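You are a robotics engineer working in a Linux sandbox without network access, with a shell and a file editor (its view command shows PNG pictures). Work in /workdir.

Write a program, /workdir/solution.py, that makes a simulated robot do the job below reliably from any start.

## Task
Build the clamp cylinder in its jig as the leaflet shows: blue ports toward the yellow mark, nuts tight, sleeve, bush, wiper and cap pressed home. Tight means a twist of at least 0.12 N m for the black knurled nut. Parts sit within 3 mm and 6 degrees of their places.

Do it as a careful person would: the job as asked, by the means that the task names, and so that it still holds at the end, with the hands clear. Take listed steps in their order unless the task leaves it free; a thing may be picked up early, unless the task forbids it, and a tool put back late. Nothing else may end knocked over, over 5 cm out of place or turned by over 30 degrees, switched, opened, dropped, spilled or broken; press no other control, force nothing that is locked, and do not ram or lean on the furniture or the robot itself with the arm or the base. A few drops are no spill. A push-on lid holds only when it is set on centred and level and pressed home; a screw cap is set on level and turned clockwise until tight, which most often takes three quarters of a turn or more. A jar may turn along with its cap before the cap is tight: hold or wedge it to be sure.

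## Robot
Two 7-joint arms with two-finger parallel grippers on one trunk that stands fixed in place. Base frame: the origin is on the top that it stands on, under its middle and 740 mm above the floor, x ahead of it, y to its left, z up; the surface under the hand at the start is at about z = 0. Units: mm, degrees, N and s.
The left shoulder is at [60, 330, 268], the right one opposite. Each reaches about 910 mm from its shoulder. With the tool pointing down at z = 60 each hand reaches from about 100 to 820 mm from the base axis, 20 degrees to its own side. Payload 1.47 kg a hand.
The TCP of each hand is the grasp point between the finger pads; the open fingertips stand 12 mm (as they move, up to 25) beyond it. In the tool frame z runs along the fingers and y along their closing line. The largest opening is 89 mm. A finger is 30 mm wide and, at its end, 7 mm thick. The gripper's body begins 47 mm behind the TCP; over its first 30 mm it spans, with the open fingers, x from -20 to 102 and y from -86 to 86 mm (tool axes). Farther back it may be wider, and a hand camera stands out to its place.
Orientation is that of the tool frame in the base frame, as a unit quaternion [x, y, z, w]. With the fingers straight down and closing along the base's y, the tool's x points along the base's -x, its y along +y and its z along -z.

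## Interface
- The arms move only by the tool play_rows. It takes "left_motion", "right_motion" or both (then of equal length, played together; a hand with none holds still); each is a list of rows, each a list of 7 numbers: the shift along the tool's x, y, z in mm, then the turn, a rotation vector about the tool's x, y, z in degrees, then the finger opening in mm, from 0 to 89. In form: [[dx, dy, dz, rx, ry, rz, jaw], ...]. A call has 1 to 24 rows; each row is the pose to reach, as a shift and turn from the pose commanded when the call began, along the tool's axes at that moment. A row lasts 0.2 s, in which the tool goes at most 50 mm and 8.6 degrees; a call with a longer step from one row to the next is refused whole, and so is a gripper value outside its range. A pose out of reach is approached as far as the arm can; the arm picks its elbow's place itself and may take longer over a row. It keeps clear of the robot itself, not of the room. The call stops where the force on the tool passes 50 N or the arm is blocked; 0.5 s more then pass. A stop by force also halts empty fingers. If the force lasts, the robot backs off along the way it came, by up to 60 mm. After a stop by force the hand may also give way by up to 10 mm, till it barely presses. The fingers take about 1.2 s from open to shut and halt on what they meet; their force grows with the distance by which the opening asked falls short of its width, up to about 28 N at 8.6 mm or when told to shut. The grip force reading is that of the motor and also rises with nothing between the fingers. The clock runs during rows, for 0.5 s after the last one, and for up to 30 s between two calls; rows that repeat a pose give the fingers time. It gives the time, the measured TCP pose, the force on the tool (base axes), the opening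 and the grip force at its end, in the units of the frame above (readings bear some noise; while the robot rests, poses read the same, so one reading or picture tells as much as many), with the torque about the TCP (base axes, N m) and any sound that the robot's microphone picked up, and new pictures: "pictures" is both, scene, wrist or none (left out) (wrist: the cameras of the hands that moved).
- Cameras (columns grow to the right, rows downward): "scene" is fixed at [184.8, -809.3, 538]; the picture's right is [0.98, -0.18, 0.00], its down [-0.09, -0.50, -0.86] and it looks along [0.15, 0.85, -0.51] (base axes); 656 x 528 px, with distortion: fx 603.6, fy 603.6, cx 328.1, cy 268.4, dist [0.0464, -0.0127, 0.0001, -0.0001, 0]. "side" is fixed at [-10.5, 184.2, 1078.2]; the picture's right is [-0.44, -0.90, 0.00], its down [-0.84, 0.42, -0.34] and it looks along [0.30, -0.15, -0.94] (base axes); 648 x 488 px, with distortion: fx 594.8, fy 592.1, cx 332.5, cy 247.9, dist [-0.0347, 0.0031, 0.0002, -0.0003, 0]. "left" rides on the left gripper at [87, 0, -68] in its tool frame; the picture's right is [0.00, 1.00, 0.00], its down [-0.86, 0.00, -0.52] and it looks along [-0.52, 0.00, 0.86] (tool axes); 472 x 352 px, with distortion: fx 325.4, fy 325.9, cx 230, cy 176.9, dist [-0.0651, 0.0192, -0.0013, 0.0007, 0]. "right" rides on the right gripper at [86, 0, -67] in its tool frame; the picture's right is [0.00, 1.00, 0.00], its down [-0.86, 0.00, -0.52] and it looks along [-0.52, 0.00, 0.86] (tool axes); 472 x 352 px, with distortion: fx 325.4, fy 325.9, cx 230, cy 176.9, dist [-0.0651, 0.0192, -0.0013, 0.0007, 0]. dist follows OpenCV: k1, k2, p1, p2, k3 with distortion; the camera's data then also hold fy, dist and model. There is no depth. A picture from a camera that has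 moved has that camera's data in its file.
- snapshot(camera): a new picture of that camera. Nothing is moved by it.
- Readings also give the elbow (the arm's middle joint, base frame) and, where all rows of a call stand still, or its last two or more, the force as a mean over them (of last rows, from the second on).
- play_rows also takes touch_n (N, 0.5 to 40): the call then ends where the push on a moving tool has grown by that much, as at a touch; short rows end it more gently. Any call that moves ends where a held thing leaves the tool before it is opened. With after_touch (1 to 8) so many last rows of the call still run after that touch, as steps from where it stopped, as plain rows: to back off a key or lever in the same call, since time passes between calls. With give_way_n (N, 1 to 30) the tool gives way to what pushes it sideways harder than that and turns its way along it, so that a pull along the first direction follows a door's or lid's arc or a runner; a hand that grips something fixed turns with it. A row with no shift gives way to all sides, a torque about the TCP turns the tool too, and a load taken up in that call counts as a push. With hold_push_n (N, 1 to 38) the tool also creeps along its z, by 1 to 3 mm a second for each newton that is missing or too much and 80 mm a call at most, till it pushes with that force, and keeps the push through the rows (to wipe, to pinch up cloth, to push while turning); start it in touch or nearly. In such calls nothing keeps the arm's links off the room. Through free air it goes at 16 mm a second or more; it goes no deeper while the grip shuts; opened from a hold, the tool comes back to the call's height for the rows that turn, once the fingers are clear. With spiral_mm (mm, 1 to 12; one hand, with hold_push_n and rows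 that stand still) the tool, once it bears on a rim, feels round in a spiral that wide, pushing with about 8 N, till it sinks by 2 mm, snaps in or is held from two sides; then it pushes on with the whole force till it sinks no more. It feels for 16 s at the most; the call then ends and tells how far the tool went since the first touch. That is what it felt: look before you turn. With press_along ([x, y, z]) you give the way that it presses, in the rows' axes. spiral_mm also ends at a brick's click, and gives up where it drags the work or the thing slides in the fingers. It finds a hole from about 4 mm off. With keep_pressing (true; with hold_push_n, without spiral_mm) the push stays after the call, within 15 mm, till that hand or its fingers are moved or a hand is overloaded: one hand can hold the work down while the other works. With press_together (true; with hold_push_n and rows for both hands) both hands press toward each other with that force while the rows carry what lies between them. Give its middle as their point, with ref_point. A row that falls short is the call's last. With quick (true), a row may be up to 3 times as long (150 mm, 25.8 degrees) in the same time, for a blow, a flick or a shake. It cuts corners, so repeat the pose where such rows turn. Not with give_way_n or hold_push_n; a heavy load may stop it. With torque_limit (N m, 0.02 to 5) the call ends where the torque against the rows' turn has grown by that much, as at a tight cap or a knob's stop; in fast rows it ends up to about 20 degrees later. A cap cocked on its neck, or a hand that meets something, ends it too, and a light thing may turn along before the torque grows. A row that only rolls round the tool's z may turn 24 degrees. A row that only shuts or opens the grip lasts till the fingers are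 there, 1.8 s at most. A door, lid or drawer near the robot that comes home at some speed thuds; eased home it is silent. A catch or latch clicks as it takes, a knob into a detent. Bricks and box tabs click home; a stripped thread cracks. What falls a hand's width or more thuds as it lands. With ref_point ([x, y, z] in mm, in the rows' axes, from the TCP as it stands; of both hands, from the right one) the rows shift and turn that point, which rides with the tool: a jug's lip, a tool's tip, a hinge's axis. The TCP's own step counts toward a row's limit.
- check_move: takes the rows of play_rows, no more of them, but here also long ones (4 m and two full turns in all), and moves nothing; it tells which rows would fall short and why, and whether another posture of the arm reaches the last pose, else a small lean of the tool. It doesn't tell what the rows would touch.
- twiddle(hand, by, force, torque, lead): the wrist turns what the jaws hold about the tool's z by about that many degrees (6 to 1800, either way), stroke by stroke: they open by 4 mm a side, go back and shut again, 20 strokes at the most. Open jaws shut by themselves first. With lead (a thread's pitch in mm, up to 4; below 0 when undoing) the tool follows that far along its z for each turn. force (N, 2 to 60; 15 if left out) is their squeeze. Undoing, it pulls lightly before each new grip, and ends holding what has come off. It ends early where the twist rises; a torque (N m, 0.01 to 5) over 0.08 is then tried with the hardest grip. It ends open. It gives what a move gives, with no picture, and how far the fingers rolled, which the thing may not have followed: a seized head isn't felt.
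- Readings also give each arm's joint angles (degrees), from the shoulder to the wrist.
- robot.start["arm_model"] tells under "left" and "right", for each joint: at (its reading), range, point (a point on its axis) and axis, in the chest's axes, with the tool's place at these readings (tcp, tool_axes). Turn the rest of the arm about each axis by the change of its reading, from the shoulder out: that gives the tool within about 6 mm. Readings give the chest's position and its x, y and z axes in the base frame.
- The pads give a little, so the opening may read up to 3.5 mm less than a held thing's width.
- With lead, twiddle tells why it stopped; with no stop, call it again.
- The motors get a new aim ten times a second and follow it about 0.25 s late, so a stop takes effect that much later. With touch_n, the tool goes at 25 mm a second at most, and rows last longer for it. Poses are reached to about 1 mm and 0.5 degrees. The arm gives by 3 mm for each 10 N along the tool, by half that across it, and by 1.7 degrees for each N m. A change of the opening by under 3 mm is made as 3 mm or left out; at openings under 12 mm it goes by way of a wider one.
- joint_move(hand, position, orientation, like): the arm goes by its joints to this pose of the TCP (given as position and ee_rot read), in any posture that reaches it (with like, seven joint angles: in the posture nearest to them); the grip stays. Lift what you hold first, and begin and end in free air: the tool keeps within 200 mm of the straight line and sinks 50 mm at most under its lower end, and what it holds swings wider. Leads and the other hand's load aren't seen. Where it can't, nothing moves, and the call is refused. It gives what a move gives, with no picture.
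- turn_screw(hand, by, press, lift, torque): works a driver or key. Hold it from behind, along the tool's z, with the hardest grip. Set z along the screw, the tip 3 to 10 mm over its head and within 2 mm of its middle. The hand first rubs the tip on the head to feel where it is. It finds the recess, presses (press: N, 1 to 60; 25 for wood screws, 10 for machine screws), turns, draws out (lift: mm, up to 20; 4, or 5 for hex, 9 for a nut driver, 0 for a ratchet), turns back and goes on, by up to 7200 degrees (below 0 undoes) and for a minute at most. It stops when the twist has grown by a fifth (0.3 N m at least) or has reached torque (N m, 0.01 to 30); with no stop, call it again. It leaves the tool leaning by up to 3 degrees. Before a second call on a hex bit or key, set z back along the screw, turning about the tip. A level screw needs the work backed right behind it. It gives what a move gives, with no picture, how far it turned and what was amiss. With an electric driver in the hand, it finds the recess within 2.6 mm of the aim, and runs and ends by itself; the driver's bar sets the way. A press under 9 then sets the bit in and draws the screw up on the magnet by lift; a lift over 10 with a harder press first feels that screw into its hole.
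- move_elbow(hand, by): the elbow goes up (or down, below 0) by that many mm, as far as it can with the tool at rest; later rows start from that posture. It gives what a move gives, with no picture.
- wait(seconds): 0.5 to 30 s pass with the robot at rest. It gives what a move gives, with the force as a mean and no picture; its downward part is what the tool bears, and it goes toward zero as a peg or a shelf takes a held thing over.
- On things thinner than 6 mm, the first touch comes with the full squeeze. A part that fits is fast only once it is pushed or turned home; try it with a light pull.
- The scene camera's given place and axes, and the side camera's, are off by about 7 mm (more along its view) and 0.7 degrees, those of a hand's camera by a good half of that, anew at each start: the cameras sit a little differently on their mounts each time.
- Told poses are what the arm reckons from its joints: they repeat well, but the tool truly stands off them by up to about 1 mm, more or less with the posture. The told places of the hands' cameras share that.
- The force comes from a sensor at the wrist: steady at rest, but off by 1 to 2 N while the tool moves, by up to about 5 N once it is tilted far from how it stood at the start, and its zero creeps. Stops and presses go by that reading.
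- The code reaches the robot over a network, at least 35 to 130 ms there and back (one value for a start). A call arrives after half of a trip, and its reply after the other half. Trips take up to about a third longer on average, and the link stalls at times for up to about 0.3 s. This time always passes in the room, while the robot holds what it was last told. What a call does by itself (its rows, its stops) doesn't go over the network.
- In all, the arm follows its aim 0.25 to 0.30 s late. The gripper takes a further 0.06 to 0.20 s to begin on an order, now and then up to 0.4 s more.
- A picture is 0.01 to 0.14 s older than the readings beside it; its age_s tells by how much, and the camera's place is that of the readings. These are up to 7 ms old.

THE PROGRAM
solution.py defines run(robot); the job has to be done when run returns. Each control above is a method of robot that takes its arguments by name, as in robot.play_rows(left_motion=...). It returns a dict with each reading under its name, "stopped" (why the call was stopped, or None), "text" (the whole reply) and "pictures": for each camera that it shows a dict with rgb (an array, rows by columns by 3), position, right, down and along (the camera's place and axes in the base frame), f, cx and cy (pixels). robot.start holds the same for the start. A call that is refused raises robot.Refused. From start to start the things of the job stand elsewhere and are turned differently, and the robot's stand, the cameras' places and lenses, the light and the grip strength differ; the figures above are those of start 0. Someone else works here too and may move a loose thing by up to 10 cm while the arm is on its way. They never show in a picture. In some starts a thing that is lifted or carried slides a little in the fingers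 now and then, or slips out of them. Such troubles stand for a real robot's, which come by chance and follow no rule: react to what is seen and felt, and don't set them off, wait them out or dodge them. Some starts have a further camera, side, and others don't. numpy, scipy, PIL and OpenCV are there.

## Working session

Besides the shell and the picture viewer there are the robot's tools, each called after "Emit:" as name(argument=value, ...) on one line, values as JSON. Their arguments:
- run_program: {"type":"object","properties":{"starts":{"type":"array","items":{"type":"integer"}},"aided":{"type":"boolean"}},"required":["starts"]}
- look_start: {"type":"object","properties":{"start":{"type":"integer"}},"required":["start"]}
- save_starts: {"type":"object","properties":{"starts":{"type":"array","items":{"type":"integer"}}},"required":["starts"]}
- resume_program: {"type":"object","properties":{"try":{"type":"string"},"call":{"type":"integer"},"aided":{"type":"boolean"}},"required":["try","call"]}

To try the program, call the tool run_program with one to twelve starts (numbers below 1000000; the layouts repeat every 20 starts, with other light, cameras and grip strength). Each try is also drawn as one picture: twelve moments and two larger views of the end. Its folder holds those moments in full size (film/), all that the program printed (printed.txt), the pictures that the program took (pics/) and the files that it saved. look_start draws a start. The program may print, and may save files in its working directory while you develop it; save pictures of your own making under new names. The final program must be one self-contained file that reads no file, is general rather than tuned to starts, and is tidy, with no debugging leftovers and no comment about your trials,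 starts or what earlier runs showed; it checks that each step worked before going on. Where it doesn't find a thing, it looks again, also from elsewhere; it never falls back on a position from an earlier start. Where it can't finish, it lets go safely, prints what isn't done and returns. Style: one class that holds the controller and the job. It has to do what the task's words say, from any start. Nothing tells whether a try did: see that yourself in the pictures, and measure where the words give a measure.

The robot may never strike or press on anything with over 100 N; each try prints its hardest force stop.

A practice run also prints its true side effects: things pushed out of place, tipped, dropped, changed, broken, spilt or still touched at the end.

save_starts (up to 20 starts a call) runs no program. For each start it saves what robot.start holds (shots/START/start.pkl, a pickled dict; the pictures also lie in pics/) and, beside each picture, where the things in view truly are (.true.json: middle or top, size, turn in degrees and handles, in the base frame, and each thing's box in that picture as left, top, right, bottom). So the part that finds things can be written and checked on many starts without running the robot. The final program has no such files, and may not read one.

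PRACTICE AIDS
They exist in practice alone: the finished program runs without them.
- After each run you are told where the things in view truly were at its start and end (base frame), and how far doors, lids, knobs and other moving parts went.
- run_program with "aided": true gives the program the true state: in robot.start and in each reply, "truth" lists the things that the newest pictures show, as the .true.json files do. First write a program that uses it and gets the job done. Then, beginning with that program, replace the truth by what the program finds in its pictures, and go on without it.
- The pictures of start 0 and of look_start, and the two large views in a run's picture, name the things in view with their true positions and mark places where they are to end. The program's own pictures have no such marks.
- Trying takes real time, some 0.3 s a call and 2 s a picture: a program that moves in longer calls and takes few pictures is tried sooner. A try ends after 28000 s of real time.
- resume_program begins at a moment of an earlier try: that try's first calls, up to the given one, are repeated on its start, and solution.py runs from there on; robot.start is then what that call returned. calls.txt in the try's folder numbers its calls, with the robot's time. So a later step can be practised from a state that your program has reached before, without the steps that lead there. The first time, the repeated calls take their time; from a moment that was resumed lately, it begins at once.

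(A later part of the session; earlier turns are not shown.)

View /workdir/tmp/endA.png

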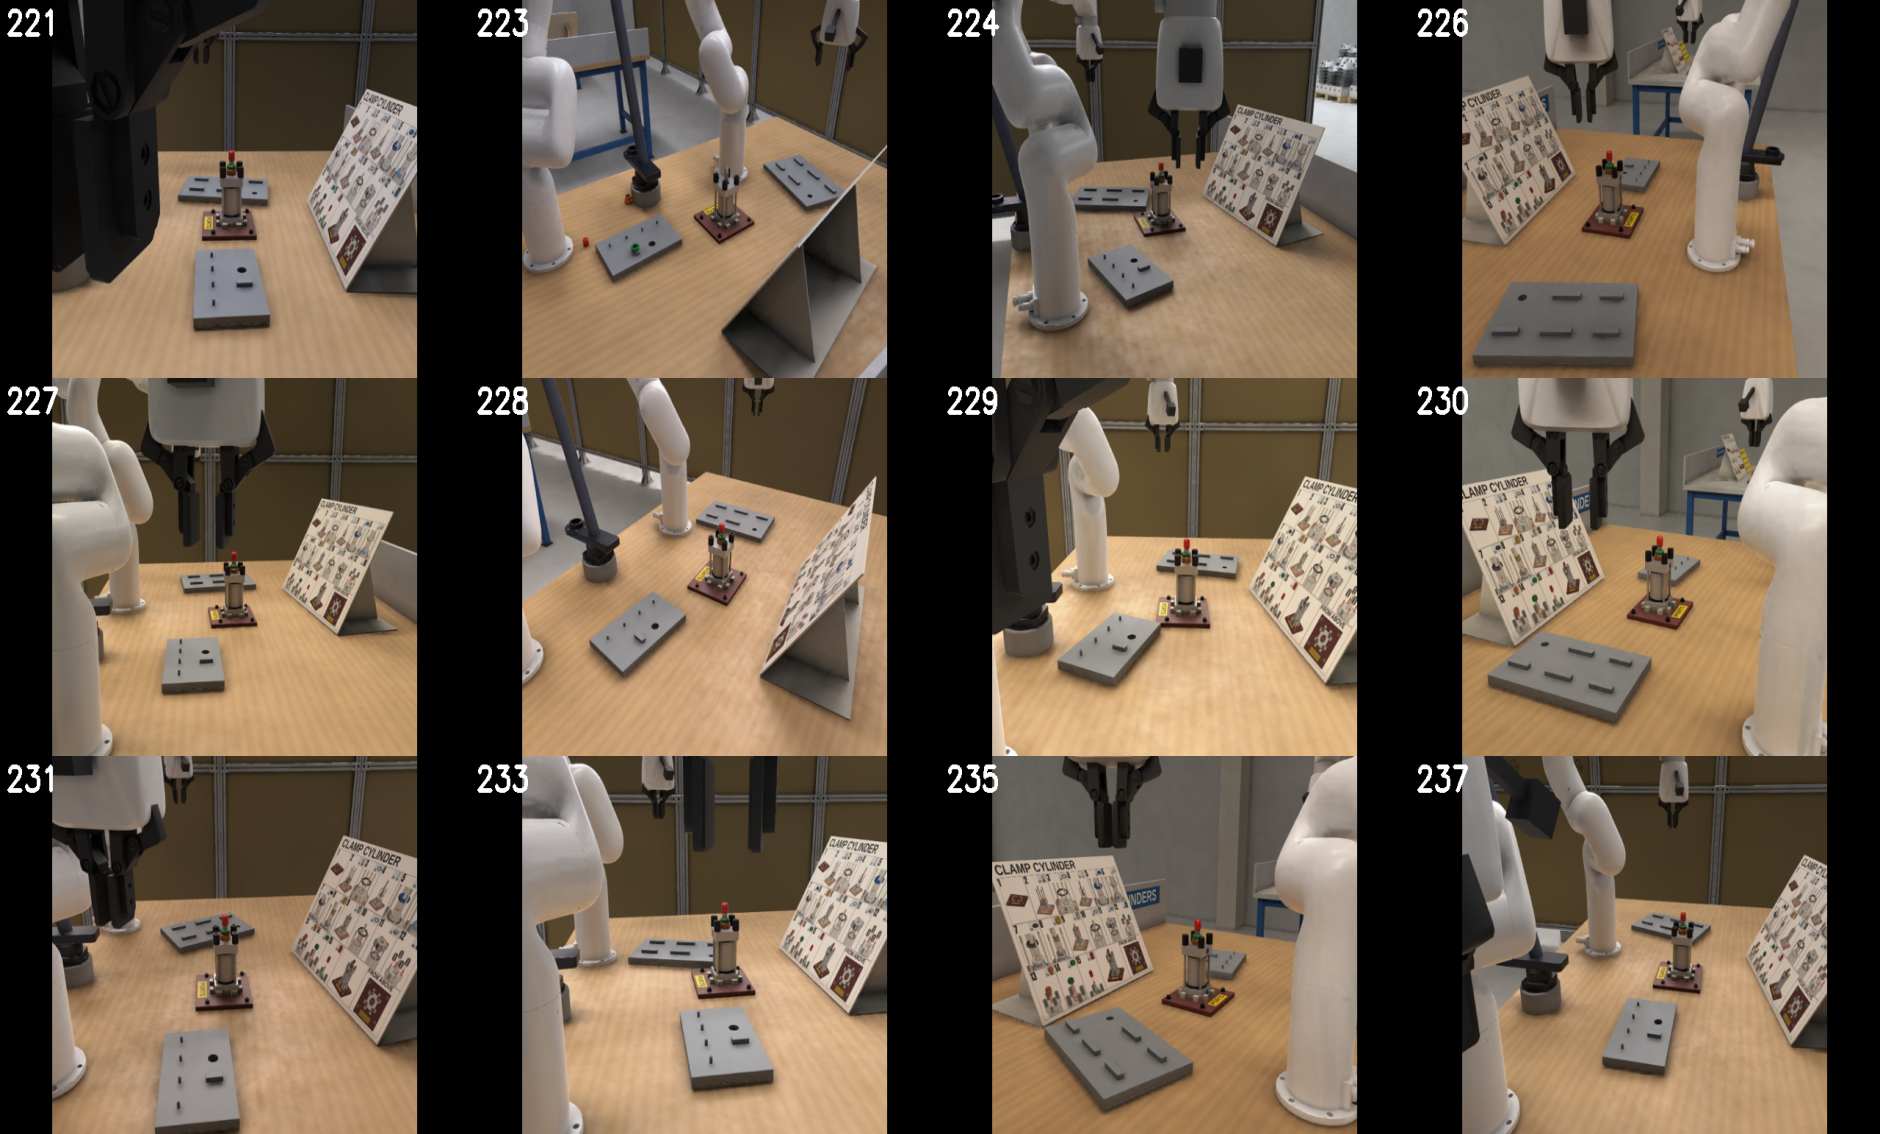

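View /workdir/tmp/endB.png

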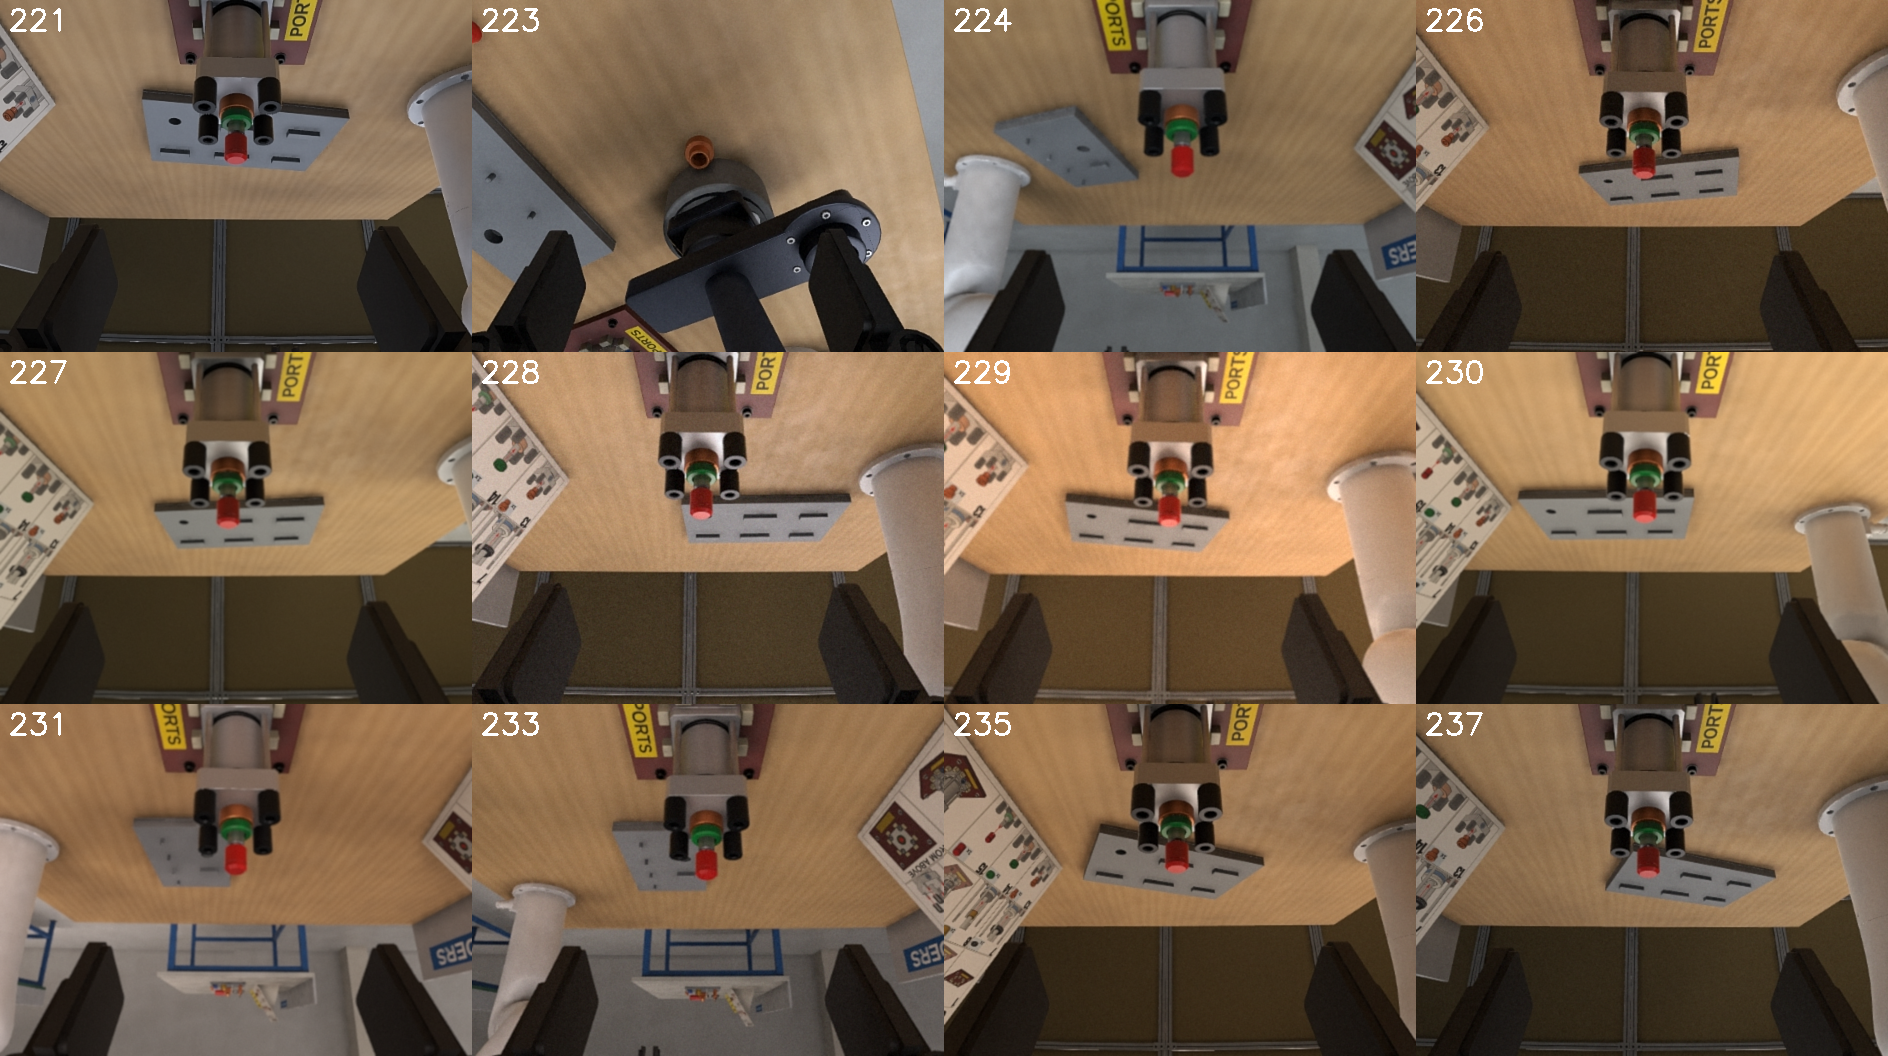

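View /workdir/tmp/inner.png

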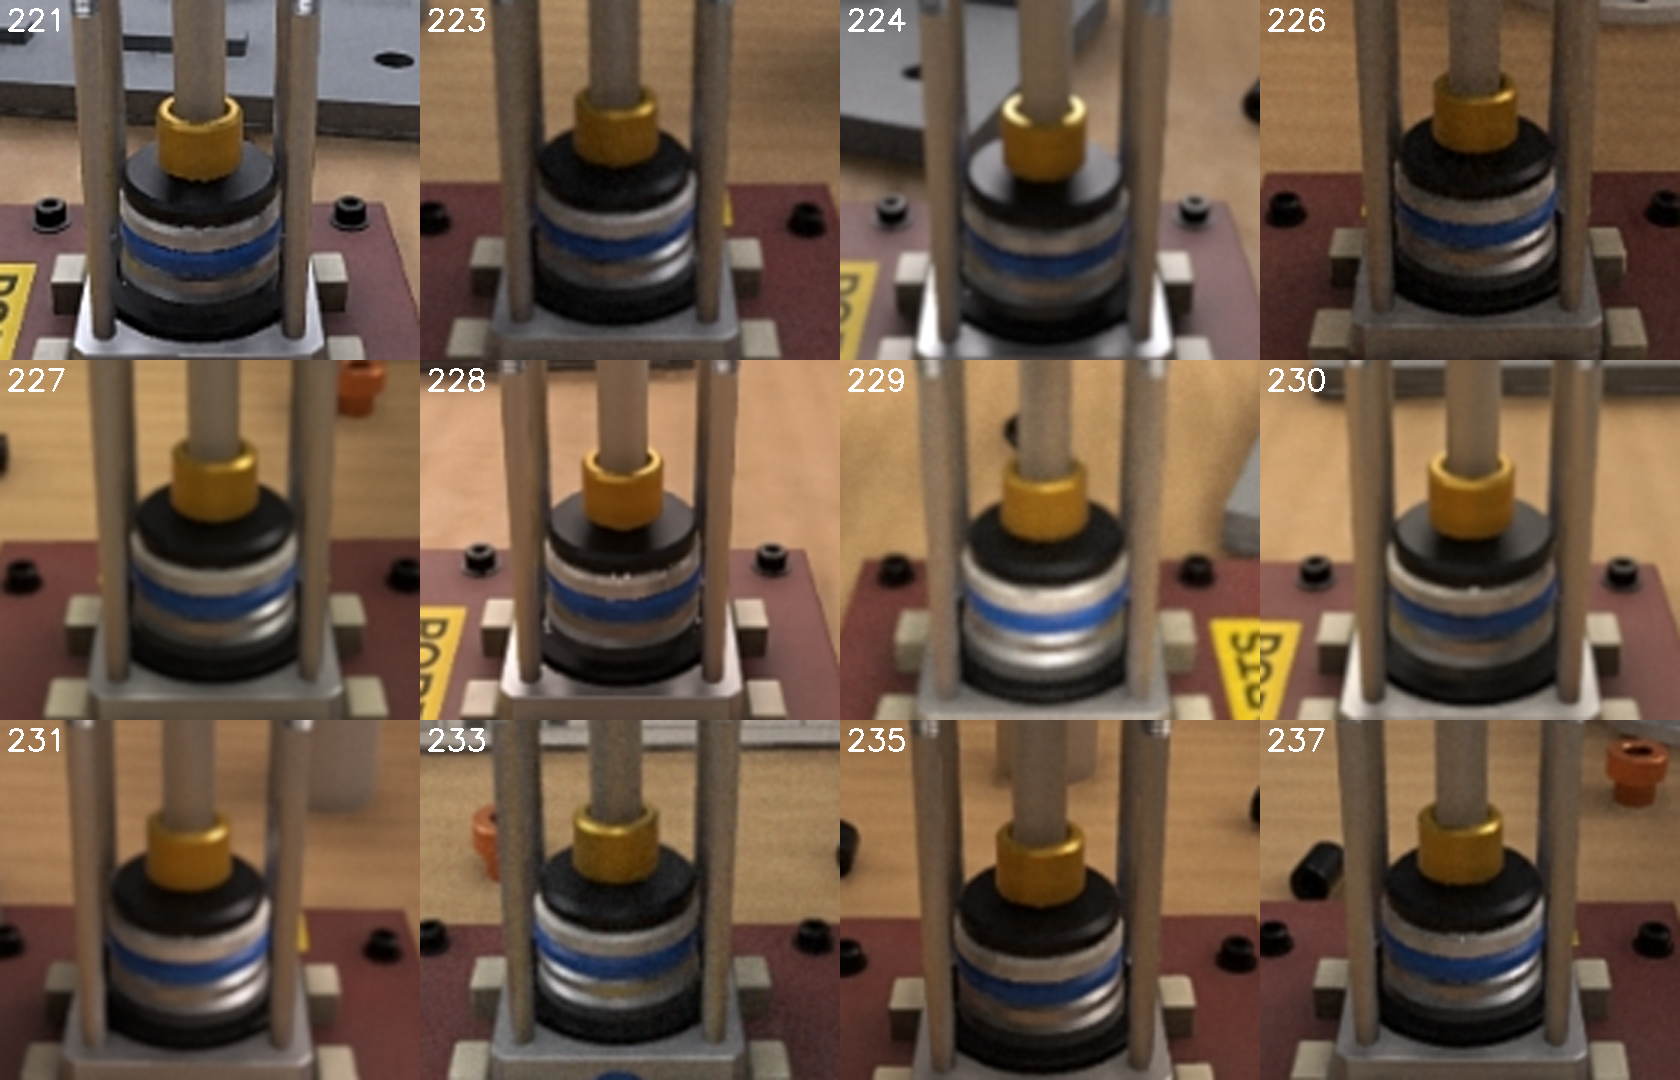

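```bash
cd /workdir && ls src && wc -l src/*.py && grep -n "def " solution.py | head -200
```

```text
10_head.py
20_geometry.py
30_camera.py
35_fit.py
40_jig.py
45_parts.py
50_planning.py
60_class.py
70_job.py
    37 src/10_head.py
   106 src/20_geometry.py
   211 src/30_camera.py
    32 src/35_fit.py
    96 src/40_jig.py
   519 src/45_parts.py
   313 src/50_planning.py
   290 src/60_class.py
   734 src/70_job.py
  2338 total
40:def wrap(angle, period=360.0):
44:def unit(vector):
48:def heading(angle):
52:def bearing(vector):
56:def turn_z(angle):
60:def at_height(point, z):
64:def apart(a, b):
69:def tool_axes(yaw, lean=0.0):
74:def finger_reach(opening):
79:def box(xs, ys, zs):
83:def circle(radius, z=0.0, count=48):
88:def cylinder(radius, low, high, count=48):
94:def forward_kinematics(arm, angles):
107:def posture_cost(arm, angles):
116:def inverse_kinematics(arm, positions, frames, seeds=None):
146:def make_view(picture, camera):
156:def remount(view, mount):
162:def project(view, points):
174:def back_project(view, pixels, z):
182:def in_picture(view, pixels, margin=3):
187:def sample(image, pixels):
195:def tones(colours):
201:def bench_colour(view, tint):
215:def ramp(value, start, end):
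219:def likeness(colours, name):
240:def blobs(mask, least):
254:def outline(view, corners, gap=3.0):
272:def find_edges(view, pixels, normals, contrast, reach):
289:def match_edges(view, bodies, reach, least=8.0, gap=2.5, ignore_fingers=True):
308:def edge_errors(view, bodies, match):
314:def placed(bodies, position, axes):
318:def soften(errors, scale):
325:def finger_bodies(opening):
333:def finger_mask(view):
347:def in_tool_frame(view):
355:def fit(views, bodies, position, axes, spread, reaches=(6, 3, 2), least=8.0, tolerance=0.9):
362:    def pose(x):
365:    def errors(x, matches, scale):
382:def turned(*profile, count=40):
389:def jig_bodies():
401:def jig_likeness(view, middle, yaw):
414:def spot_jig(view):
430:def jig_edges(view, jig):
448:def calibrate(views, jig):
459:    def arrange(x):
467:    def errors(x, matches, scale):
491:def annulus(inner, outer):
495:def border(half_x, half_y, inner, outer, x0=0.0):
497:    def area(x, y):
503:def at_tie_rods(x, y):
507:def square(z, half=29.0, chamfer=3.0):
512:def make_kind(height, solids, outlines, patterns, count=1, period=0, side=None, is_ring=False):
520:def ring_kind(colour, contrast, radius, bore, profile, count=1):
532:def plug_kind(colour, contrast, profile, bore, count=1, stands_on_head=False):
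543:def slab_pattern(z, half_x, half_y, x0=0.0):
623:def prism(middle, yaw, half_x, half_y, rounding, low, high):
628:def loose_part(name, position, axes):
634:def lie_of(axes):
639:def is_askew(part):
644:def solids_of(part):
658:def distances(points, solids):
668:def ground_under(points, floors):
672:def hide(views, corners):
679:def hide_solids(views, solids, margin=2.0):
685:def copies(views):
695:    def __init__(self, views, low, high, cell, floors=None):
704:    def layer(self, colour, z):
725:    def scores(self, pattern, yaw, reach):
738:    def peaks(self, pattern, yaws, reach, count, least, earlier=None):
755:def best_views(views, point, count=3):
757:    def shows(view):
763:def find_furniture(views, jig):
797:def lying(yaw, dip=0.0):
802:def outlines_of(name, lie):
806:def is_faint(name, lie):
811:def fit_part(views, name, position, axes, spread, reaches=(5, 3, 2)):
819:def ways_to_rest(name, way, yaw, ground, has_fallen):
843:def shows_its_colour(view, ring):
850:def settle(views, name, way, middle, yaw, floors, has_fallen):
870:def lowest_point(part):
874:def pattern_height(pattern):
878:def find_parts(views, wanted, furniture, known, window=None, earlier_views=()):
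920:def laid_down(part, floors):
933:def refit(views, part, floors):
945:def shows_in_place(view, part):
963:def marked_face(part, axes):
972:def shows_mark(views, part, axes):
988:def face_colours(views, middle, normal, radius, least):
1038:def shell(xs, ys, zs, gap):
1051:def gripper_points(opening):
1065:def clearance(points, positions, frames, solids, most=ROOMY):
1081:def crowding(gaps, least=TIGHT):
1086:def pinched_rods(cover):
1092:def grip_for(part):
1099:def closing_lines(part, spare):
1113:def grip_point(part):
1119:def grasp_pose(part, grasp):
1125:def list_grasps(part, floors, solids, spare=False):
1153:def held_as(part, position, axes, width):
1159:def frames_for(held, direction, yaws):
1173:def next_lies(name, lie):
1182:def squared(axes, held, seat):
1189:def list_releases(held, frames, middle, solids, drops, least):
1205:def list_drags(part, path, solids):
1227:def postures_for(arm, positions, frames, seeds=None):
1240:def reach_costs(arm, stations, solids):
1252:def make_step(name, foot, entry, fall=0, least_fall=0, slack=4.5, pressed=False):
1287:def find_seated(view, step, home, home_axes):
1291:    def best(guesses, spread):
1326:    def __init__(self, robot):
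1346:    def arm_model(self, hand):
1355:    def call(self, control, **arguments):
1365:    def pose(self, hand):
1369:    def force(self, hand):
1372:    def opening(self, hand):
1377:    def play(self, hand, poses, **options):
1395:    def move(self, hand, position=None, axes=None, step=40.0, **options):
1405:    def shift(self, hand, by, **options):
1408:    def feel(self, hand, position, limit=4.0, step=4.0):
1422:    def grip(self, hand, opening):
1426:    def posture(self, hand):
1429:    def carried(self, hand):
1438:    def high_over(self, hand, position, axes, posture):
1448:    def rise(self, hand):
1456:    def joint_move(self, hand, position, axes, posture):
1466:    def swing(self, hand, position, axes, posture, detours=2):
1483:    def come_down(self, hand, position, axes, posture):
1497:    def doubt(self, hand, posture):
1501:    def go_over(self, options, height):
1511:    def park(self, hand):
1525:    def view_of(self, picture, camera):
1540:    def look(self, camera):
1543:    def look_at(self, point, distance, hands=HANDS, leans=(31, 15, 0, -15), yaws=None):
1563:    def find_jig(self):
1581:    def on_jig(self, x, y, z=0.0):
1585:    def survey(self):
1607:    def arm_bases(self):
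1612:    def things(self, without=None):
1617:    def obstacles(self, without=None):
1620:    def missing(self):
1625:    def add_parts(self, views, window=None, earlier_views=(), least=0.0):
1647:    def look_closer(self, part):
1653:    def take_stock(self):
1663:    def search(self, near, satisfied, earlier_views=()):
1683:    def look_for(self, part):
1689:    def measure(self, part, view, may_be_hidden=False):
1716:    def orient(self, part):
1741:    def free_seats(self, step):
1748:    def seen_by(self, hand, point):
1752:    def ways_to_seat(self, held, step, without=None):
1767:    def spot_costs(self, name, lie, near, without=None):
1778:    def ways_to_drag(self, part):
1791:    def ways_aside(self, held, lie, near, without=None):
1809:    def in_reach(self, hand, stations, without=None):
1818:    def choose_grasp(self, part, onward, spare=False):
1844:    def lose_sight_of(self, part):
1852:    def pick(self, part, grasp):
1902:    def see_held(self):
1912:    def follow_slide(self):
1922:    def lost_part(self):
1928:    def let_go(self, opening):
1936:    def put_aside(self):
1951:    def grasp_to_move(self, part):
1956:    def move_aside(self, part):
1966:    def free_up(self, part):
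1977:    def is_still_there(self, part):
1984:    def drag(self, part):
1998:    def shielded(self, part):
2009:    def clear_jig(self):
2021:    def fetch(self, step):
2045:    def lower(self, hand, goal, slack):
2069:    def insert(self, step):
2098:    def sight(self, step, seat):
2115:    def nudge(self, ring, seat, attempt):
2139:    def sits(self, step, seat):
2165:    def seat_below(self, step, part):
2172:    def station(self, poses):
2188:    def push_down(self, hand, force):
2194:    def press_home(self, step, may_be_home):
2221:    def over_nut(self, nut, height):
2230:    def roll(self, hand, angle, **options):
2236:    def run_down(self, nut):
2249:    def tighten(self, nut):
2266:    def tighten_all(self):
2275:    def install(self, step):
2299:    def build(self):
2306:    def let_go_safely(self):
2318:    def run(self):
2337:def run(robot):
```

```bash
cd /workdir && ls runs/067_start223 && wc -l runs/067_start223/calls.txt && sed -n 875,1000p runs/067_start223/calls.txt | cut -c1-220
```

```text
calls.txt
film
film.png
pics
printed.txt
solution.py
995 runs/067_start223/calls.txt
875 1607.8 s joint_move
876 1609.0 s play_rows
877 1610.6 s play_rows
878 1610.7 s snapshot
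879 1612.0 s play_rows
880 1613.1 s joint_move
881 1614.5 s play_rows
882 1614.5 s snapshot
883 1616.2 s play_rows
884 1617.2 s play_rows
885 1619.2 s play_rows
886 1621.1 s play_rows
887 1621.9 s play_rows
888 1622.9 s play_rows
889 1624.7 s play_rows
890 1626.2 s joint_move
891 1629.4 s joint_move
892 1630.2 s play_rows
893 1632.0 s play_rows
894 1632.1 s snapshot
895 1633.4 s joint_move
896 1637.2 s joint_move
897 1642.9 s joint_move
898 1644.1 s play_rows
899 1645.9 s play_rows
900 1646.0 s snapshot
901 1649.8 s play_rows
902 1651.0 s joint_move
903 1652.7 s play_rows
904 1652.8 s snapshot
905 1656.3 s play_rows
906 1658.2 s joint_move
907 1659.9 s play_rows
908 1660.0 s snapshot
909 1663.0 s play_rows
910 1664.8 s joint_move
911 1666.5 s play_rows
912 1666.6 s snapshot
913 1669.3 s play_rows
914 1671.1 s joint_move
915 1672.8 s play_rows
916 1672.9 s snapshot
917 1675.9 s play_rows
918 1677.7 s joint_move
919 1679.5 s play_rows
920 1679.5 s snapshot
921 1682.2 s play_rows
922 1684.1 s joint_move
923 1685.8 s play_rows
924 1685.9 s snapshot
925 1688.5 s play_rows
926 1690.3 s joint_move
927 1692.0 s play_rows
928 1692.1 s snapshot
929 1694.7 s play_rows
930 1696.5 s joint_move
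931 1698.3 s play_rows
932 1698.3 s snapshot
933 1701.8 s play_rows
934 1703.6 s joint_move
935 1705.3 s play_rows
936 1705.4 s snapshot
937 1708.7 s play_rows
938 1710.5 s joint_move
939 1712.2 s play_rows
940 1712.3 s snapshot
941 1714.8 s play_rows
942 1716.6 s joint_move
943 1718.4 s play_rows
944 1718.5 s snapshot
945 1720.9 s play_rows
946 1722.7 s joint_move
947 1724.4 s play_rows
948 1724.5 s snapshot
949 1727.0 s play_rows
950 1728.8 s joint_move
951 1730.5 s play_rows
952 1730.6 s snapshot
953 1732.9 s play_rows
954 1734.7 s joint_move
955 1736.5 s play_rows
956 1736.6 s snapshot
957 1739.0 s play_rows
958 1740.8 s joint_move
959 1742.5 s play_rows
960 1742.6 s snapshot
961 1744.9 s play_rows
962 1746.7 s joint_move
963 1748.4 s play_rows
964 1748.5 s snapshot
965 1750.8 s play_rows
966 1752.5 s joint_move
967 1754.4 s play_rows
968 1754.4 s snapshot
969 1756.7 s play_rows
970 1758.5 s joint_move
971 1760.2 s play_rows
972 1760.3 s snapshot
973 1762.8 s play_rows
974 1764.6 s joint_move
975 1766.3 s play_rows
976 1766.4 s snapshot
977 1768.7 s play_rows
978 1770.5 s joint_move
979 1772.4 s play_rows
980 1772.5 s snapshot
981 1774.7 s play_rows
982 1776.5 s joint_move
983 1778.2 s play_rows
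984 1778.3 s snapshot
985 1780.5 s play_rows
986 1782.3 s joint_move
987 1784.1 s play_rows
988 1784.2 s snapshot
989 1786.4 s play_rows
990 1788.2 s joint_move
991 1789.9 s play_rows
992 1790.0 s snapshot
993 1791.2 s play_rows
994 1796.2 s joint_move
995 1797.0 s joint_move
```

```bash
cd /workdir && sed -n 1320,1745p solution.py
```

```text
    """The part has left the fingers."""


class CylinderBuilder:
    """The controller of both arms, and the job."""

    def __init__(self, robot):
        self.robot = robot
        self.state = dict(robot.start)
        self.arms = {hand: self.arm_model(hand) for hand in HANDS}
        self.aim = {hand: self.pose(hand) for hand in HANDS}
        self.jaw = dict.fromkeys(HANDS, OPEN)
        self.parked = set()
        self.refused = {hand: np.zeros((0, 7)) for hand in HANDS}  # postures that an arm did not get to
        self.mount = {hand: np.zeros(6) for hand in HANDS}
        self.balance = {}
        self.jig = None
        self.jig_by = {}  # the jig's middle as each hand's camera sees it
        self.views = []  # the first pictures of the bench
        self.first_places = {name: [] for name in PARTS}  # the solids of the parts as they lay then
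        self.furniture = Record(floors=[], solids=[], spots=[], leaflets=[])
        self.bare = np.zeros((0, 3))  # points at which the bench was seen to be bare
        self.loose, self.built, self.held = [], [], None
        self.unseen = None  # a part that did not show in the cylinder and is being looked for
        self.snaps, self.done, self.doubts = 0, 0, []

    def arm_model(self, hand):
        model = self.robot.start["arm_model"][hand]
        return Record(at=np.array(model["at"]), range=np.array(model["range"]),
                      point=np.array(model["point"]), axis=np.array([unit(a) for a in model["axis"]]),
                      tcp=np.array(model["tcp"]), tool=np.array(model["tool_axes"]).T,
                      chest=np.array(self.robot.start["chest position"]))

    # ------------------------------------------------------------ readings

    def call(self, control, **arguments):
        reply = getattr(self.robot, control)(**arguments)
        self.state.update(reply)
        self.snaps += "snap" in str(reply.get("heard", ""))
        held = self.held
        if held and ("left the tool" in str(reply["stopped"]) or self.opening(held.hand) < held.width - 4):
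            self.aim[held.hand] = self.pose(held.hand)
            raise Lost
        return reply

    def pose(self, hand):
        return (np.array(self.state[f"{hand}_position"], float),
                Rotation.from_quat(self.state[f"{hand}_ee_rot"]).as_matrix())

    def force(self, hand):
        return np.array(self.state[f"{hand}_force"], float)

    def opening(self, hand):
        return self.state[f"{hand}_grip_width"]

    # ------------------------------------------------------------ motion

    def play(self, hand, poses, **options):
        """Takes the tool through the poses; tells whether it got to the last one."""
        for first in range(0, len(poses), 24):
            batch = poses[first:first + 24]
            origin, axes = self.aim[hand]
            rows = [[*(axes.T @ (p - origin)).tolist(),
                     *Rotation.from_matrix(axes.T @ r).as_rotvec(degrees=True).tolist(), self.jaw[hand]]
                    for p, r in batch]
            reply = self.call("play_rows", **{f"{hand}_motion": rows}, **options)
            position, reached = self.pose(hand)
            miss = Rotation.from_matrix(reached.T @ batch[-1][1]).magnitude()
            slack = 6 + np.linalg.norm(self.force(hand))
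            if reply["stopped"] or np.linalg.norm(position - batch[-1][0]) > slack or miss > 0.07:
                self.aim[hand] = (position, batch[-1][1] if miss < 0.015 else reached)
                return False
            self.aim[hand] = batch[-1]
        return True

    def move(self, hand, position=None, axes=None, step=40.0, **options):
        """A straight move, `step` mm to the row."""
        start, start_axes = self.aim[hand]
        shift = np.zeros(3) if position is None else np.asarray(position, float) - start
        turn = np.zeros(3) if axes is None else Rotation.from_matrix(start_axes.T @ axes).as_rotvec()
        count = max(1, math.ceil(np.linalg.norm(shift) / step), math.ceil(np.linalg.norm(turn) / 0.14))
        shares = np.arange(1, count + 1) / count
        return self.play(hand, [(start + s * shift, start_axes @ Rotation.from_rotvec(s * turn).as_matrix())
                                for s in shares], **options)

    def shift(self, hand, by, **options):
        return self.move(hand, self.aim[hand][0] + by, **options)

    def feel(self, hand, position, limit=4.0, step=4.0):
        """A slow move that ends at a touch; tells whether the way was free."""
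        rest = self.force(hand)
        for _ in range(6):
            if self.move(hand, position, step=step, touch_n=limit):
                return np.linalg.norm(self.force(hand) - rest) < limit + 1
            if not self.state["stopped"]:
                break
            self.shift(hand, min(1.0, np.linalg.norm(position - self.aim[hand][0]))
                       * unit(position - self.aim[hand][0]))
            if np.linalg.norm(self.force(hand) - rest) > min(0.5 * limit, 2.0):
                break
        return False

    def grip(self, hand, opening):
        self.jaw[hand] = float(np.clip(opening, 0, OPEN))
        self.move(hand)

    def posture(self, hand):
        return np.array(self.state[f"{hand}_joint angles"], float)

    def carried(self, hand):
        """Points on the hand and on what it holds, in the tool frame."""
        points = gripper_points(self.jaw[hand])
        if self.held and self.held.hand == hand:
            kind = PARTS[self.held.name]
            hull = cylinder(1.4 * kind.radius, -kind.height / 2, kind.height / 2, 12)
            points = np.vstack([points, hull @ self.held.axes.T + self.held.position])
        return points

    def high_over(self, hand, position, axes, posture):
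        """A place over the given one from which the arm can swing across everything, and its posture."""
        tallest = max([130] + [solid[7] for part in self.loose + self.built for solid in solids_of(part)])
        height = max(position[2], tallest + 55 - (self.carried(hand) @ axes[2]).min())
        inward = heading(bearing(self.arms[hand].point[0] - position))
        tops = np.array([at_height(position, height) + pull * inward for pull in (0, 30, 60, 100, 150, -60)])
        angles, costs, _ = postures_for(self.arms[hand], tops, np.array([axes] * len(tops)), [posture] * len(tops))
        first = np.argmax(np.isfinite(costs))
        return tops[first], angles[first]

    def rise(self, hand):
        position, axes = self.aim[hand]
        top, _ = self.high_over(hand, position, axes, self.posture(hand))
        if apart(top, position) > 1:
            self.move(hand, at_height(position, min(top[2], position[2] + 80)))
        if top[2] > position[2] + 1:
            self.move(hand, top)

    def joint_move(self, hand, position, axes, posture):
        try:
            self.call("joint_move", hand=hand, position=np.asarray(position, float).tolist(),
                      orientation=Rotation.from_matrix(axes).as_quat().tolist(), like=posture.tolist())
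        except self.robot.Refused:
            return False
        arrived = np.linalg.norm(self.pose(hand)[0] - position) < 5
        self.aim[hand] = (np.asarray(position, float), axes) if arrived else self.pose(hand)
        return arrived

    def swing(self, hand, position, axes, posture, detours=2):
        """A move by the joints high over the bench, by a detour where the direct way is not open."""
        arm = self.arms[hand]
        path = np.linspace(self.posture(hand), posture, 17)
        _, _, places, frames = forward_kinematics(arm, path)
        gaps = clearance(self.carried(hand), places, frames, self.obstacles(), 30)
        if gaps.min() >= min(gaps[0], gaps[-1], 25) - 2 and self.joint_move(hand, position, axes, posture):
            return True
        if detours == 0:
            return False
        out = places[8] - at_height(arm.point[0], places[8, 2])
        via = at_height(arm.point[0], max(places[8, 2], 360)) + unit(out) * np.clip(np.linalg.norm(out), 300, 440)
        angles, costs, _ = inverse_kinematics(arm, via[None], frames[8:9], path[8:9])
        via, angles = (via, angles[0]) if np.isfinite(costs[0]) else (places[8], path[8])
        return (self.swing(hand, via, frames[8], angles, detours - 1)
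                and self.swing(hand, position, axes, posture, detours - 1))

    def come_down(self, hand, position, axes, posture):
        """Brings the tool to a pose from above; tells whether it got there."""
        other = HANDS[1 - HANDS.index(hand)]
        if other not in self.parked:
            self.park(other)
        self.parked.discard(hand)
        self.rise(hand)
        top, high_posture = self.high_over(hand, position, axes, posture)
        if self.swing(hand, top, axes, high_posture) and (np.linalg.norm(top - position) < 1
                                                          or self.move(hand, position)):
            return True
        self.refused[hand] = np.vstack([self.refused[hand], posture])
        return False

    def doubt(self, hand, posture):
        """An extra cost for a posture like those that the arm did not get to."""
        return 4 * ramp(np.abs(self.refused[hand] - posture).max(1), 60, 15).sum()

    def go_over(self, options, height):
        """Brings a hand to `height(option)` over the best option that it gets to; gives that one, or None."""
        options = list(options)
        for _ in range(min(len(options), 6)):
            option = min(options, key=lambda option: option.cost + self.doubt(option.hand, option.posture))
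            options.remove(option)
            if self.come_down(option.hand, option.position + UP * height(option), option.axes, option.posture):
                return option
        return None

    def park(self, hand):
        """Takes a hand out of the way, high up at its own side and off the scene camera."""
        self.rise(hand)
        arm, camera = self.arms[hand], self.robot.start["pictures"]["scene"]["position"]
        side = np.sign(arm.point[0, 1])
        places = {azimuth: at_height(arm.point[0], 330) + 320 * heading(side * azimuth) for azimuth in (50, 30, 70, 10)}
        for azimuth in sorted(places, key=lambda azimuth: apart(places[azimuth], camera) < 125):
            position, axes = places[azimuth], tool_axes(side * (azimuth + 60))
            if self.swing(hand, position, axes, inverse_kinematics(arm, position[None], axes[None])[0][0]):
                break
        self.parked.add(hand)

    # ------------------------------------------------------------ looking

    def view_of(self, picture, camera):
        """A picture, colour-balanced and with its camera's true place."""
        view = make_view(picture, camera)
        colour = bench_colour(view, self.balance.get(camera))
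        if colour is not None:
            tint = self.balance.get(camera, WOOD / colour)
            self.balance[camera] = (tint * WOOD.sum() / (tint @ colour)).astype(np.float32)
        view.image *= self.balance.get(camera, 1.0)
        if camera in HANDS:
            view.tool, view.opening = self.pose(camera), self.opening(camera)
            view.told_origin = view.tool[0] + view.tool[1] @ CAMERA_PLACE
            remount(view, self.mount[camera])
        view.blocked = finger_mask(view)
        return view

    def look(self, camera):
        return self.view_of(self.robot.snapshot(camera=camera)["pictures"][camera], camera)

    def look_at(self, point, distance, hands=HANDS, leans=(31, 15, 0, -15), yaws=None):
        """A picture of the point from about that far, by whichever hand and turn suits best."""
        options = []
        for hand in hands:
            turns = [(yaw, lean) for yaw in (range(0, 360, 15) if yaws is None else yaws) for lean in leans]
            frames = np.array([tool_axes(*turn) for turn in turns])
            positions = point - frames @ (CAMERA_PLACE + distance * CAMERA_AIM)
            angles, costs, _ = postures_for(self.arms[hand], positions, frames)
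            costs += np.abs(angles - self.posture(hand)).max(1) / 300 + 0.3 * (hand in self.parked)
            costs[clearance(gripper_points(OPEN), positions, frames, self.obstacles(), 30) < 25] = np.inf
            costs += [abs(lean - leans[0]) / 40 for _, lean in turns]
            options += [Record(hand=hand, cost=cost, position=position, axes=axes, posture=posture)
                        for cost, position, axes, posture in zip(costs, positions, frames, angles) if np.isfinite(cost)]
        option = self.go_over(options, lambda _: 0)
        if option is None:
            return None
        if self.jaw[option.hand] < OPEN:
            self.grip(option.hand, OPEN)
        return self.look(option.hand)

    def find_jig(self):
        """The jig's rough place, from the pictures of the start or else by searching the bench."""
        sightings = [spot_jig(self.view_of(picture, camera))
                     for camera, picture in self.robot.start["pictures"].items()]
        places = [(380, 100), (380, -150), (380, 350), (600, 0), (380, -400), (200, 0)]
        while True:
            score, middle, yaw = max(sightings, key=lambda s: s[0])
            if score > 0.6:
                view = self.look_at(at_height(middle, JIG_TOP), 380)
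                score, middle, yaw = spot_jig(view) if view else (0, None, None)
                if score > 0.7:
                    self.jig = Record(middle=middle, yaw=yaw)
                    return view
            if not places:
                raise Unfinished("the jig was not found")
            view = self.look_at(at_height(places.pop(0), 0), 430)
            sightings = [spot_jig(view) if view else (0, None, None)]

    def on_jig(self, x, y, z=0.0):
        """A point given in the jig's own axes; the yellow mark lies toward its -x."""
        return self.jig.middle + turn_z(self.jig.yaw) @ [x, y, z]

    def survey(self):
        """Pictures of the whole bench round the jig, and closer ones of the jig by each hand."""
        views = [self.find_jig()]
        spots = [self.on_jig(x, y) for x in (-140, 110) for y in (-340, -115, 115, 340)]
        for hand in sorted(HANDS, key=lambda h: h in self.parked):
            shoulder, other = (self.arms[h].point[0] for h in (hand, HANDS[1 - HANDS.index(hand)]))
            base_yaw = bearing(self.jig.middle - shoulder) + np.sign(shoulder[1]) * 95
            for turn, lean, distance in ((-45, 0, 290), (0, 31, 280), (45, 10, 290)):
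                views.append(self.look_at(self.on_jig(-10, 0, JIG_TOP), distance, [hand], (lean, lean - 10),
                                          base_yaw + turn + np.array([0, 10, -10])))
            own = [spot for spot in spots if apart(spot, shoulder) <= apart(spot, other)]
            for spot in sorted(own, key=lambda s: abs(s[1] - self.jig.middle[1])):
                views.append(self.look_at(spot, 420, [hand]) or self.look_at(spot, 520))
        views = [view for view in views if view]
        found = [calibrate([view for view in views if view.camera == hand], self.jig) for hand in HANDS]
        self.mount = {hand: mount for hand, (mount, _, _) in zip(HANDS, found)}
        self.jig_by = {hand: middle for hand, (_, middle, _) in zip(HANDS, found)}
        self.jig = Record(middle=(found[0][1] + found[1][1]) / 2, yaw=(found[0][2] + found[1][2]) / 2)
        return views

    # ------------------------------------------------------------ keeping track of the bench

    def arm_bases(self):
        return ([prism(self.arms[hand].point[0], 0, 0, 0, 68, 0, 60) for hand in HANDS]
                + [prism(self.arms[hand].point[0], 0, 0, 0, 60, 0, 200) for hand in HANDS]
                + [prism((20, 0), 0, 0, 0, 58, 0, 200)])

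    def things(self, without=None):
        """The solids of everything that stands on the bench."""
        parts = [part for part in self.loose + self.built if part is not without]
        return self.furniture.floors + self.furniture.solids + [s for part in parts for s in solids_of(part)]

    def obstacles(self, without=None):
        return self.things(without) + self.arm_bases()

    def missing(self):
        """How many parts of each name have not been located."""
        known = [part.name for part in self.loose + self.built + [self.held] if part and part is not self.unseen]
        return {name: kind.count - known.count(name) for name, kind in PARTS.items()}

    def add_parts(self, views, window=None, earlier_views=(), least=0.0):
        """Takes note of the missing parts that the views show; doubtful ones get a closer look."""
        wanted, has_fallen = self.missing(), window is not None
        # A part may have fallen onto a ring, so rings are left out only where they could be taken for it.
        known = [part for part in self.loose if not PARTS[part.name].is_ring
                 or any(map(wanted.get, (part.name, "nut", TAKEN_FOR.get(part.name))))]
        known = self.arm_bases() + [solid for part in known + self.built for solid in solids_of(part)]
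        found = find_parts(views, wanted, self.furniture, known, window, earlier_views)
        found = [part for part in found if part.quality > least]
        for part in found:
            part.at_start, part.views = not has_fallen, best_views(views, part.position) * has_fallen
            settled = refit(best_views(views, part.position), part, self.furniture.floors)
            if settled.match > part.match - 0.15:
                part.position, part.axes = settled.position, settled.axes
        self.loose += found
        for part in found:
            if part.quality < 0.95 or has_fallen:
                view = self.look_closer(part)
                if view and not self.measure(part, view):
                    self.loose.remove(part)
                    self.furniture.spots.append(prism(part.position, 0, 0, 0, 4, *[part.position[2]] * 2))

    def look_closer(self, part):
        """A close picture of a part, from another side than the last one."""
        seen_from = bearing(part.position - part.views[-1].origin) if part.views else 90 * len(part.failures)
        return (self.look_at(part.position, 240, leans=(0, 15, -15), yaws=seen_from + np.arange(60, 301, 15))
                or self.look_at(part.position, 280, leans=(15, 0, 31, -15, -30, 50)))

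    def take_stock(self):
        self.views = self.survey()
        self.furniture = find_furniture(self.views, self.jig)
        plan = Plan(self.views, (100, -600), (700, 600), 5.0)
        self.bare = plan.points[ndimage.uniform_filter(plan.layer("wood", 0), 9) > 0.9]
        self.add_parts(self.views)
        self.search(self.jig.middle, lambda: not any(self.missing().values()))
        for part in self.loose:
            self.first_places[part.name] += solids_of(part)

    def search(self, near, satisfied, earlier_views=()):
        """Looks for missing parts from more and more places, round a point first.

        Only a clear sighting ends the search early; without one, the likeliest of all is taken.
        """
        spots = [self.on_jig(x, y) for x in (-250, -60, 130, 320) for y in range(-600, 601, 200)]
        spots = [at_height(near, 0)] * 2 + sorted(spots, key=lambda spot: apart(spot, near))
        views = []
        for k, spot in enumerate(spot for spot in spots if spot[0] > 0):
            if satisfied():
                return
            side = np.arange(0, 180, 15) + 180 * (k % 2)
            view = (self.look_at(spot, 330, leans=(15, 31, 0, -15), yaws=side)
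                    or self.look_at(spot, 440, leans=(0, 15, 31, -15, 50)))
            if view:
                views.append(view)
                self.add_parts(views[-4:], (spot[:2] - 260, spot[:2] + 260), earlier_views, 0.9)
        if views and not satisfied():
            self.add_parts(views, BENCH, earlier_views)

    def look_for(self, part):
        """Looks for a part that has gone astray. What looked like it at the start, in another place, is not it."""
        earlier_views = copies(self.views)
        hide_solids(earlier_views, self.first_places[part.name], 6)
        self.search(part.position, lambda: not self.missing()[part.name], earlier_views)

    def measure(self, part, view, may_be_hidden=False):
        """Refines a loose part's pose from a close view; tells whether it is there."""
        views, floors = copies([view]), self.furniture.floors
        corners = np.vstack([corners for corners, _ in outlines_of(part.name, lie_of(part.axes))])
        if may_be_hidden and not np.all(in_picture(view, project(view, part.position + corners @ part.axes.T))):
            return True
        hide_solids(views, self.furniture.spots[:6], 1.0)
        found = refit(views, part, floors)
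        lie, doubt, other = lie_of(part.axes), 0.15, None
        least = 0.13 if part.name == "piston rod" and not lie else 0.3
        way = "either" if "either" in PARTS[part.name].patterns else "upright" if lie else "fallen"
        if (part.views or way == "either" or found.match < least + 0.1) and not may_be_hidden:
            yaw = bearing(part.axes[:, 0 if lie else 2])
            other = settle(part.views[-2:] + views, part.name, way, part.position, yaw, floors, True)
            if other and other.match > found.match + (-doubt if part.views else doubt):
                found = other
        if found.match < least or found.seen < 12:
            return may_be_hidden
        if abs(found.axes[:, 2] @ part.axes[:, 2]) < 0.7:
            part.oriented, part.either_end = False, part.name in EITHER_END
        elif found.axes[:, 2] @ part.axes[:, 2] < 0 and -1 not in PARTS[part.name].outlines:
            found.axes = found.axes @ FLIP
        part.position, part.axes = found.position, found.axes
        if part.views or found is other:
            part.views = part.views + views
        return True

    def orient(self, part):
        """Turns a part's axes toward a cover's port, or the cap's open end; tells whether that was found."""
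        kind = PARTS[part.name]
        if part.oriented or not (kind.period or part.name == "cap"):
            return True
        views = list(part.views or self.views * part.at_start)
        turns = ([turn_z(90 * quarter) for quarter in range(4)] if kind.period
                 else [np.eye(3), FLIP])
        for attempt in range(len(turns) + 2):
            verdicts = [shows_mark(views, part, part.axes @ turn) for turn in turns]
            if True in verdicts or (verdicts.count(None) == 1 and (attempt or len(turns) == 2)):
                part.axes = part.axes @ turns[verdicts.index(True in verdicts or None)]
                part.oriented = True
                break
            unseen = [turn for turn, verdict in zip(turns, verdicts) if verdict is None] or turns
            middle, normal = marked_face(part, part.axes @ unseen[attempt % len(unseen)])
            view = self.look_at(middle, 230, leans=(0, -15, 15, -30), yaws=bearing(-normal) + np.arange(-45, 46, 15))
            if view and not self.measure(part, view):
                self.lose_sight_of(part)
                break
            views += [view] if view else []
        return part.oriented

    # ------------------------------------------------------------ planning

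    def free_seats(self, step):
        """The step's part as it can come to sit; a cover's x runs through its port."""
        taken = [part.corner for part in self.built]
        corners = [at for at in map(tuple, TIE_RODS) if at not in taken] if step.name == "nut" else [(0, 0, 0)]
        return [Record(name=step.name, position=self.on_jig(*corner) + UP * (step.foot + PARTS[step.name].height / 2),
```

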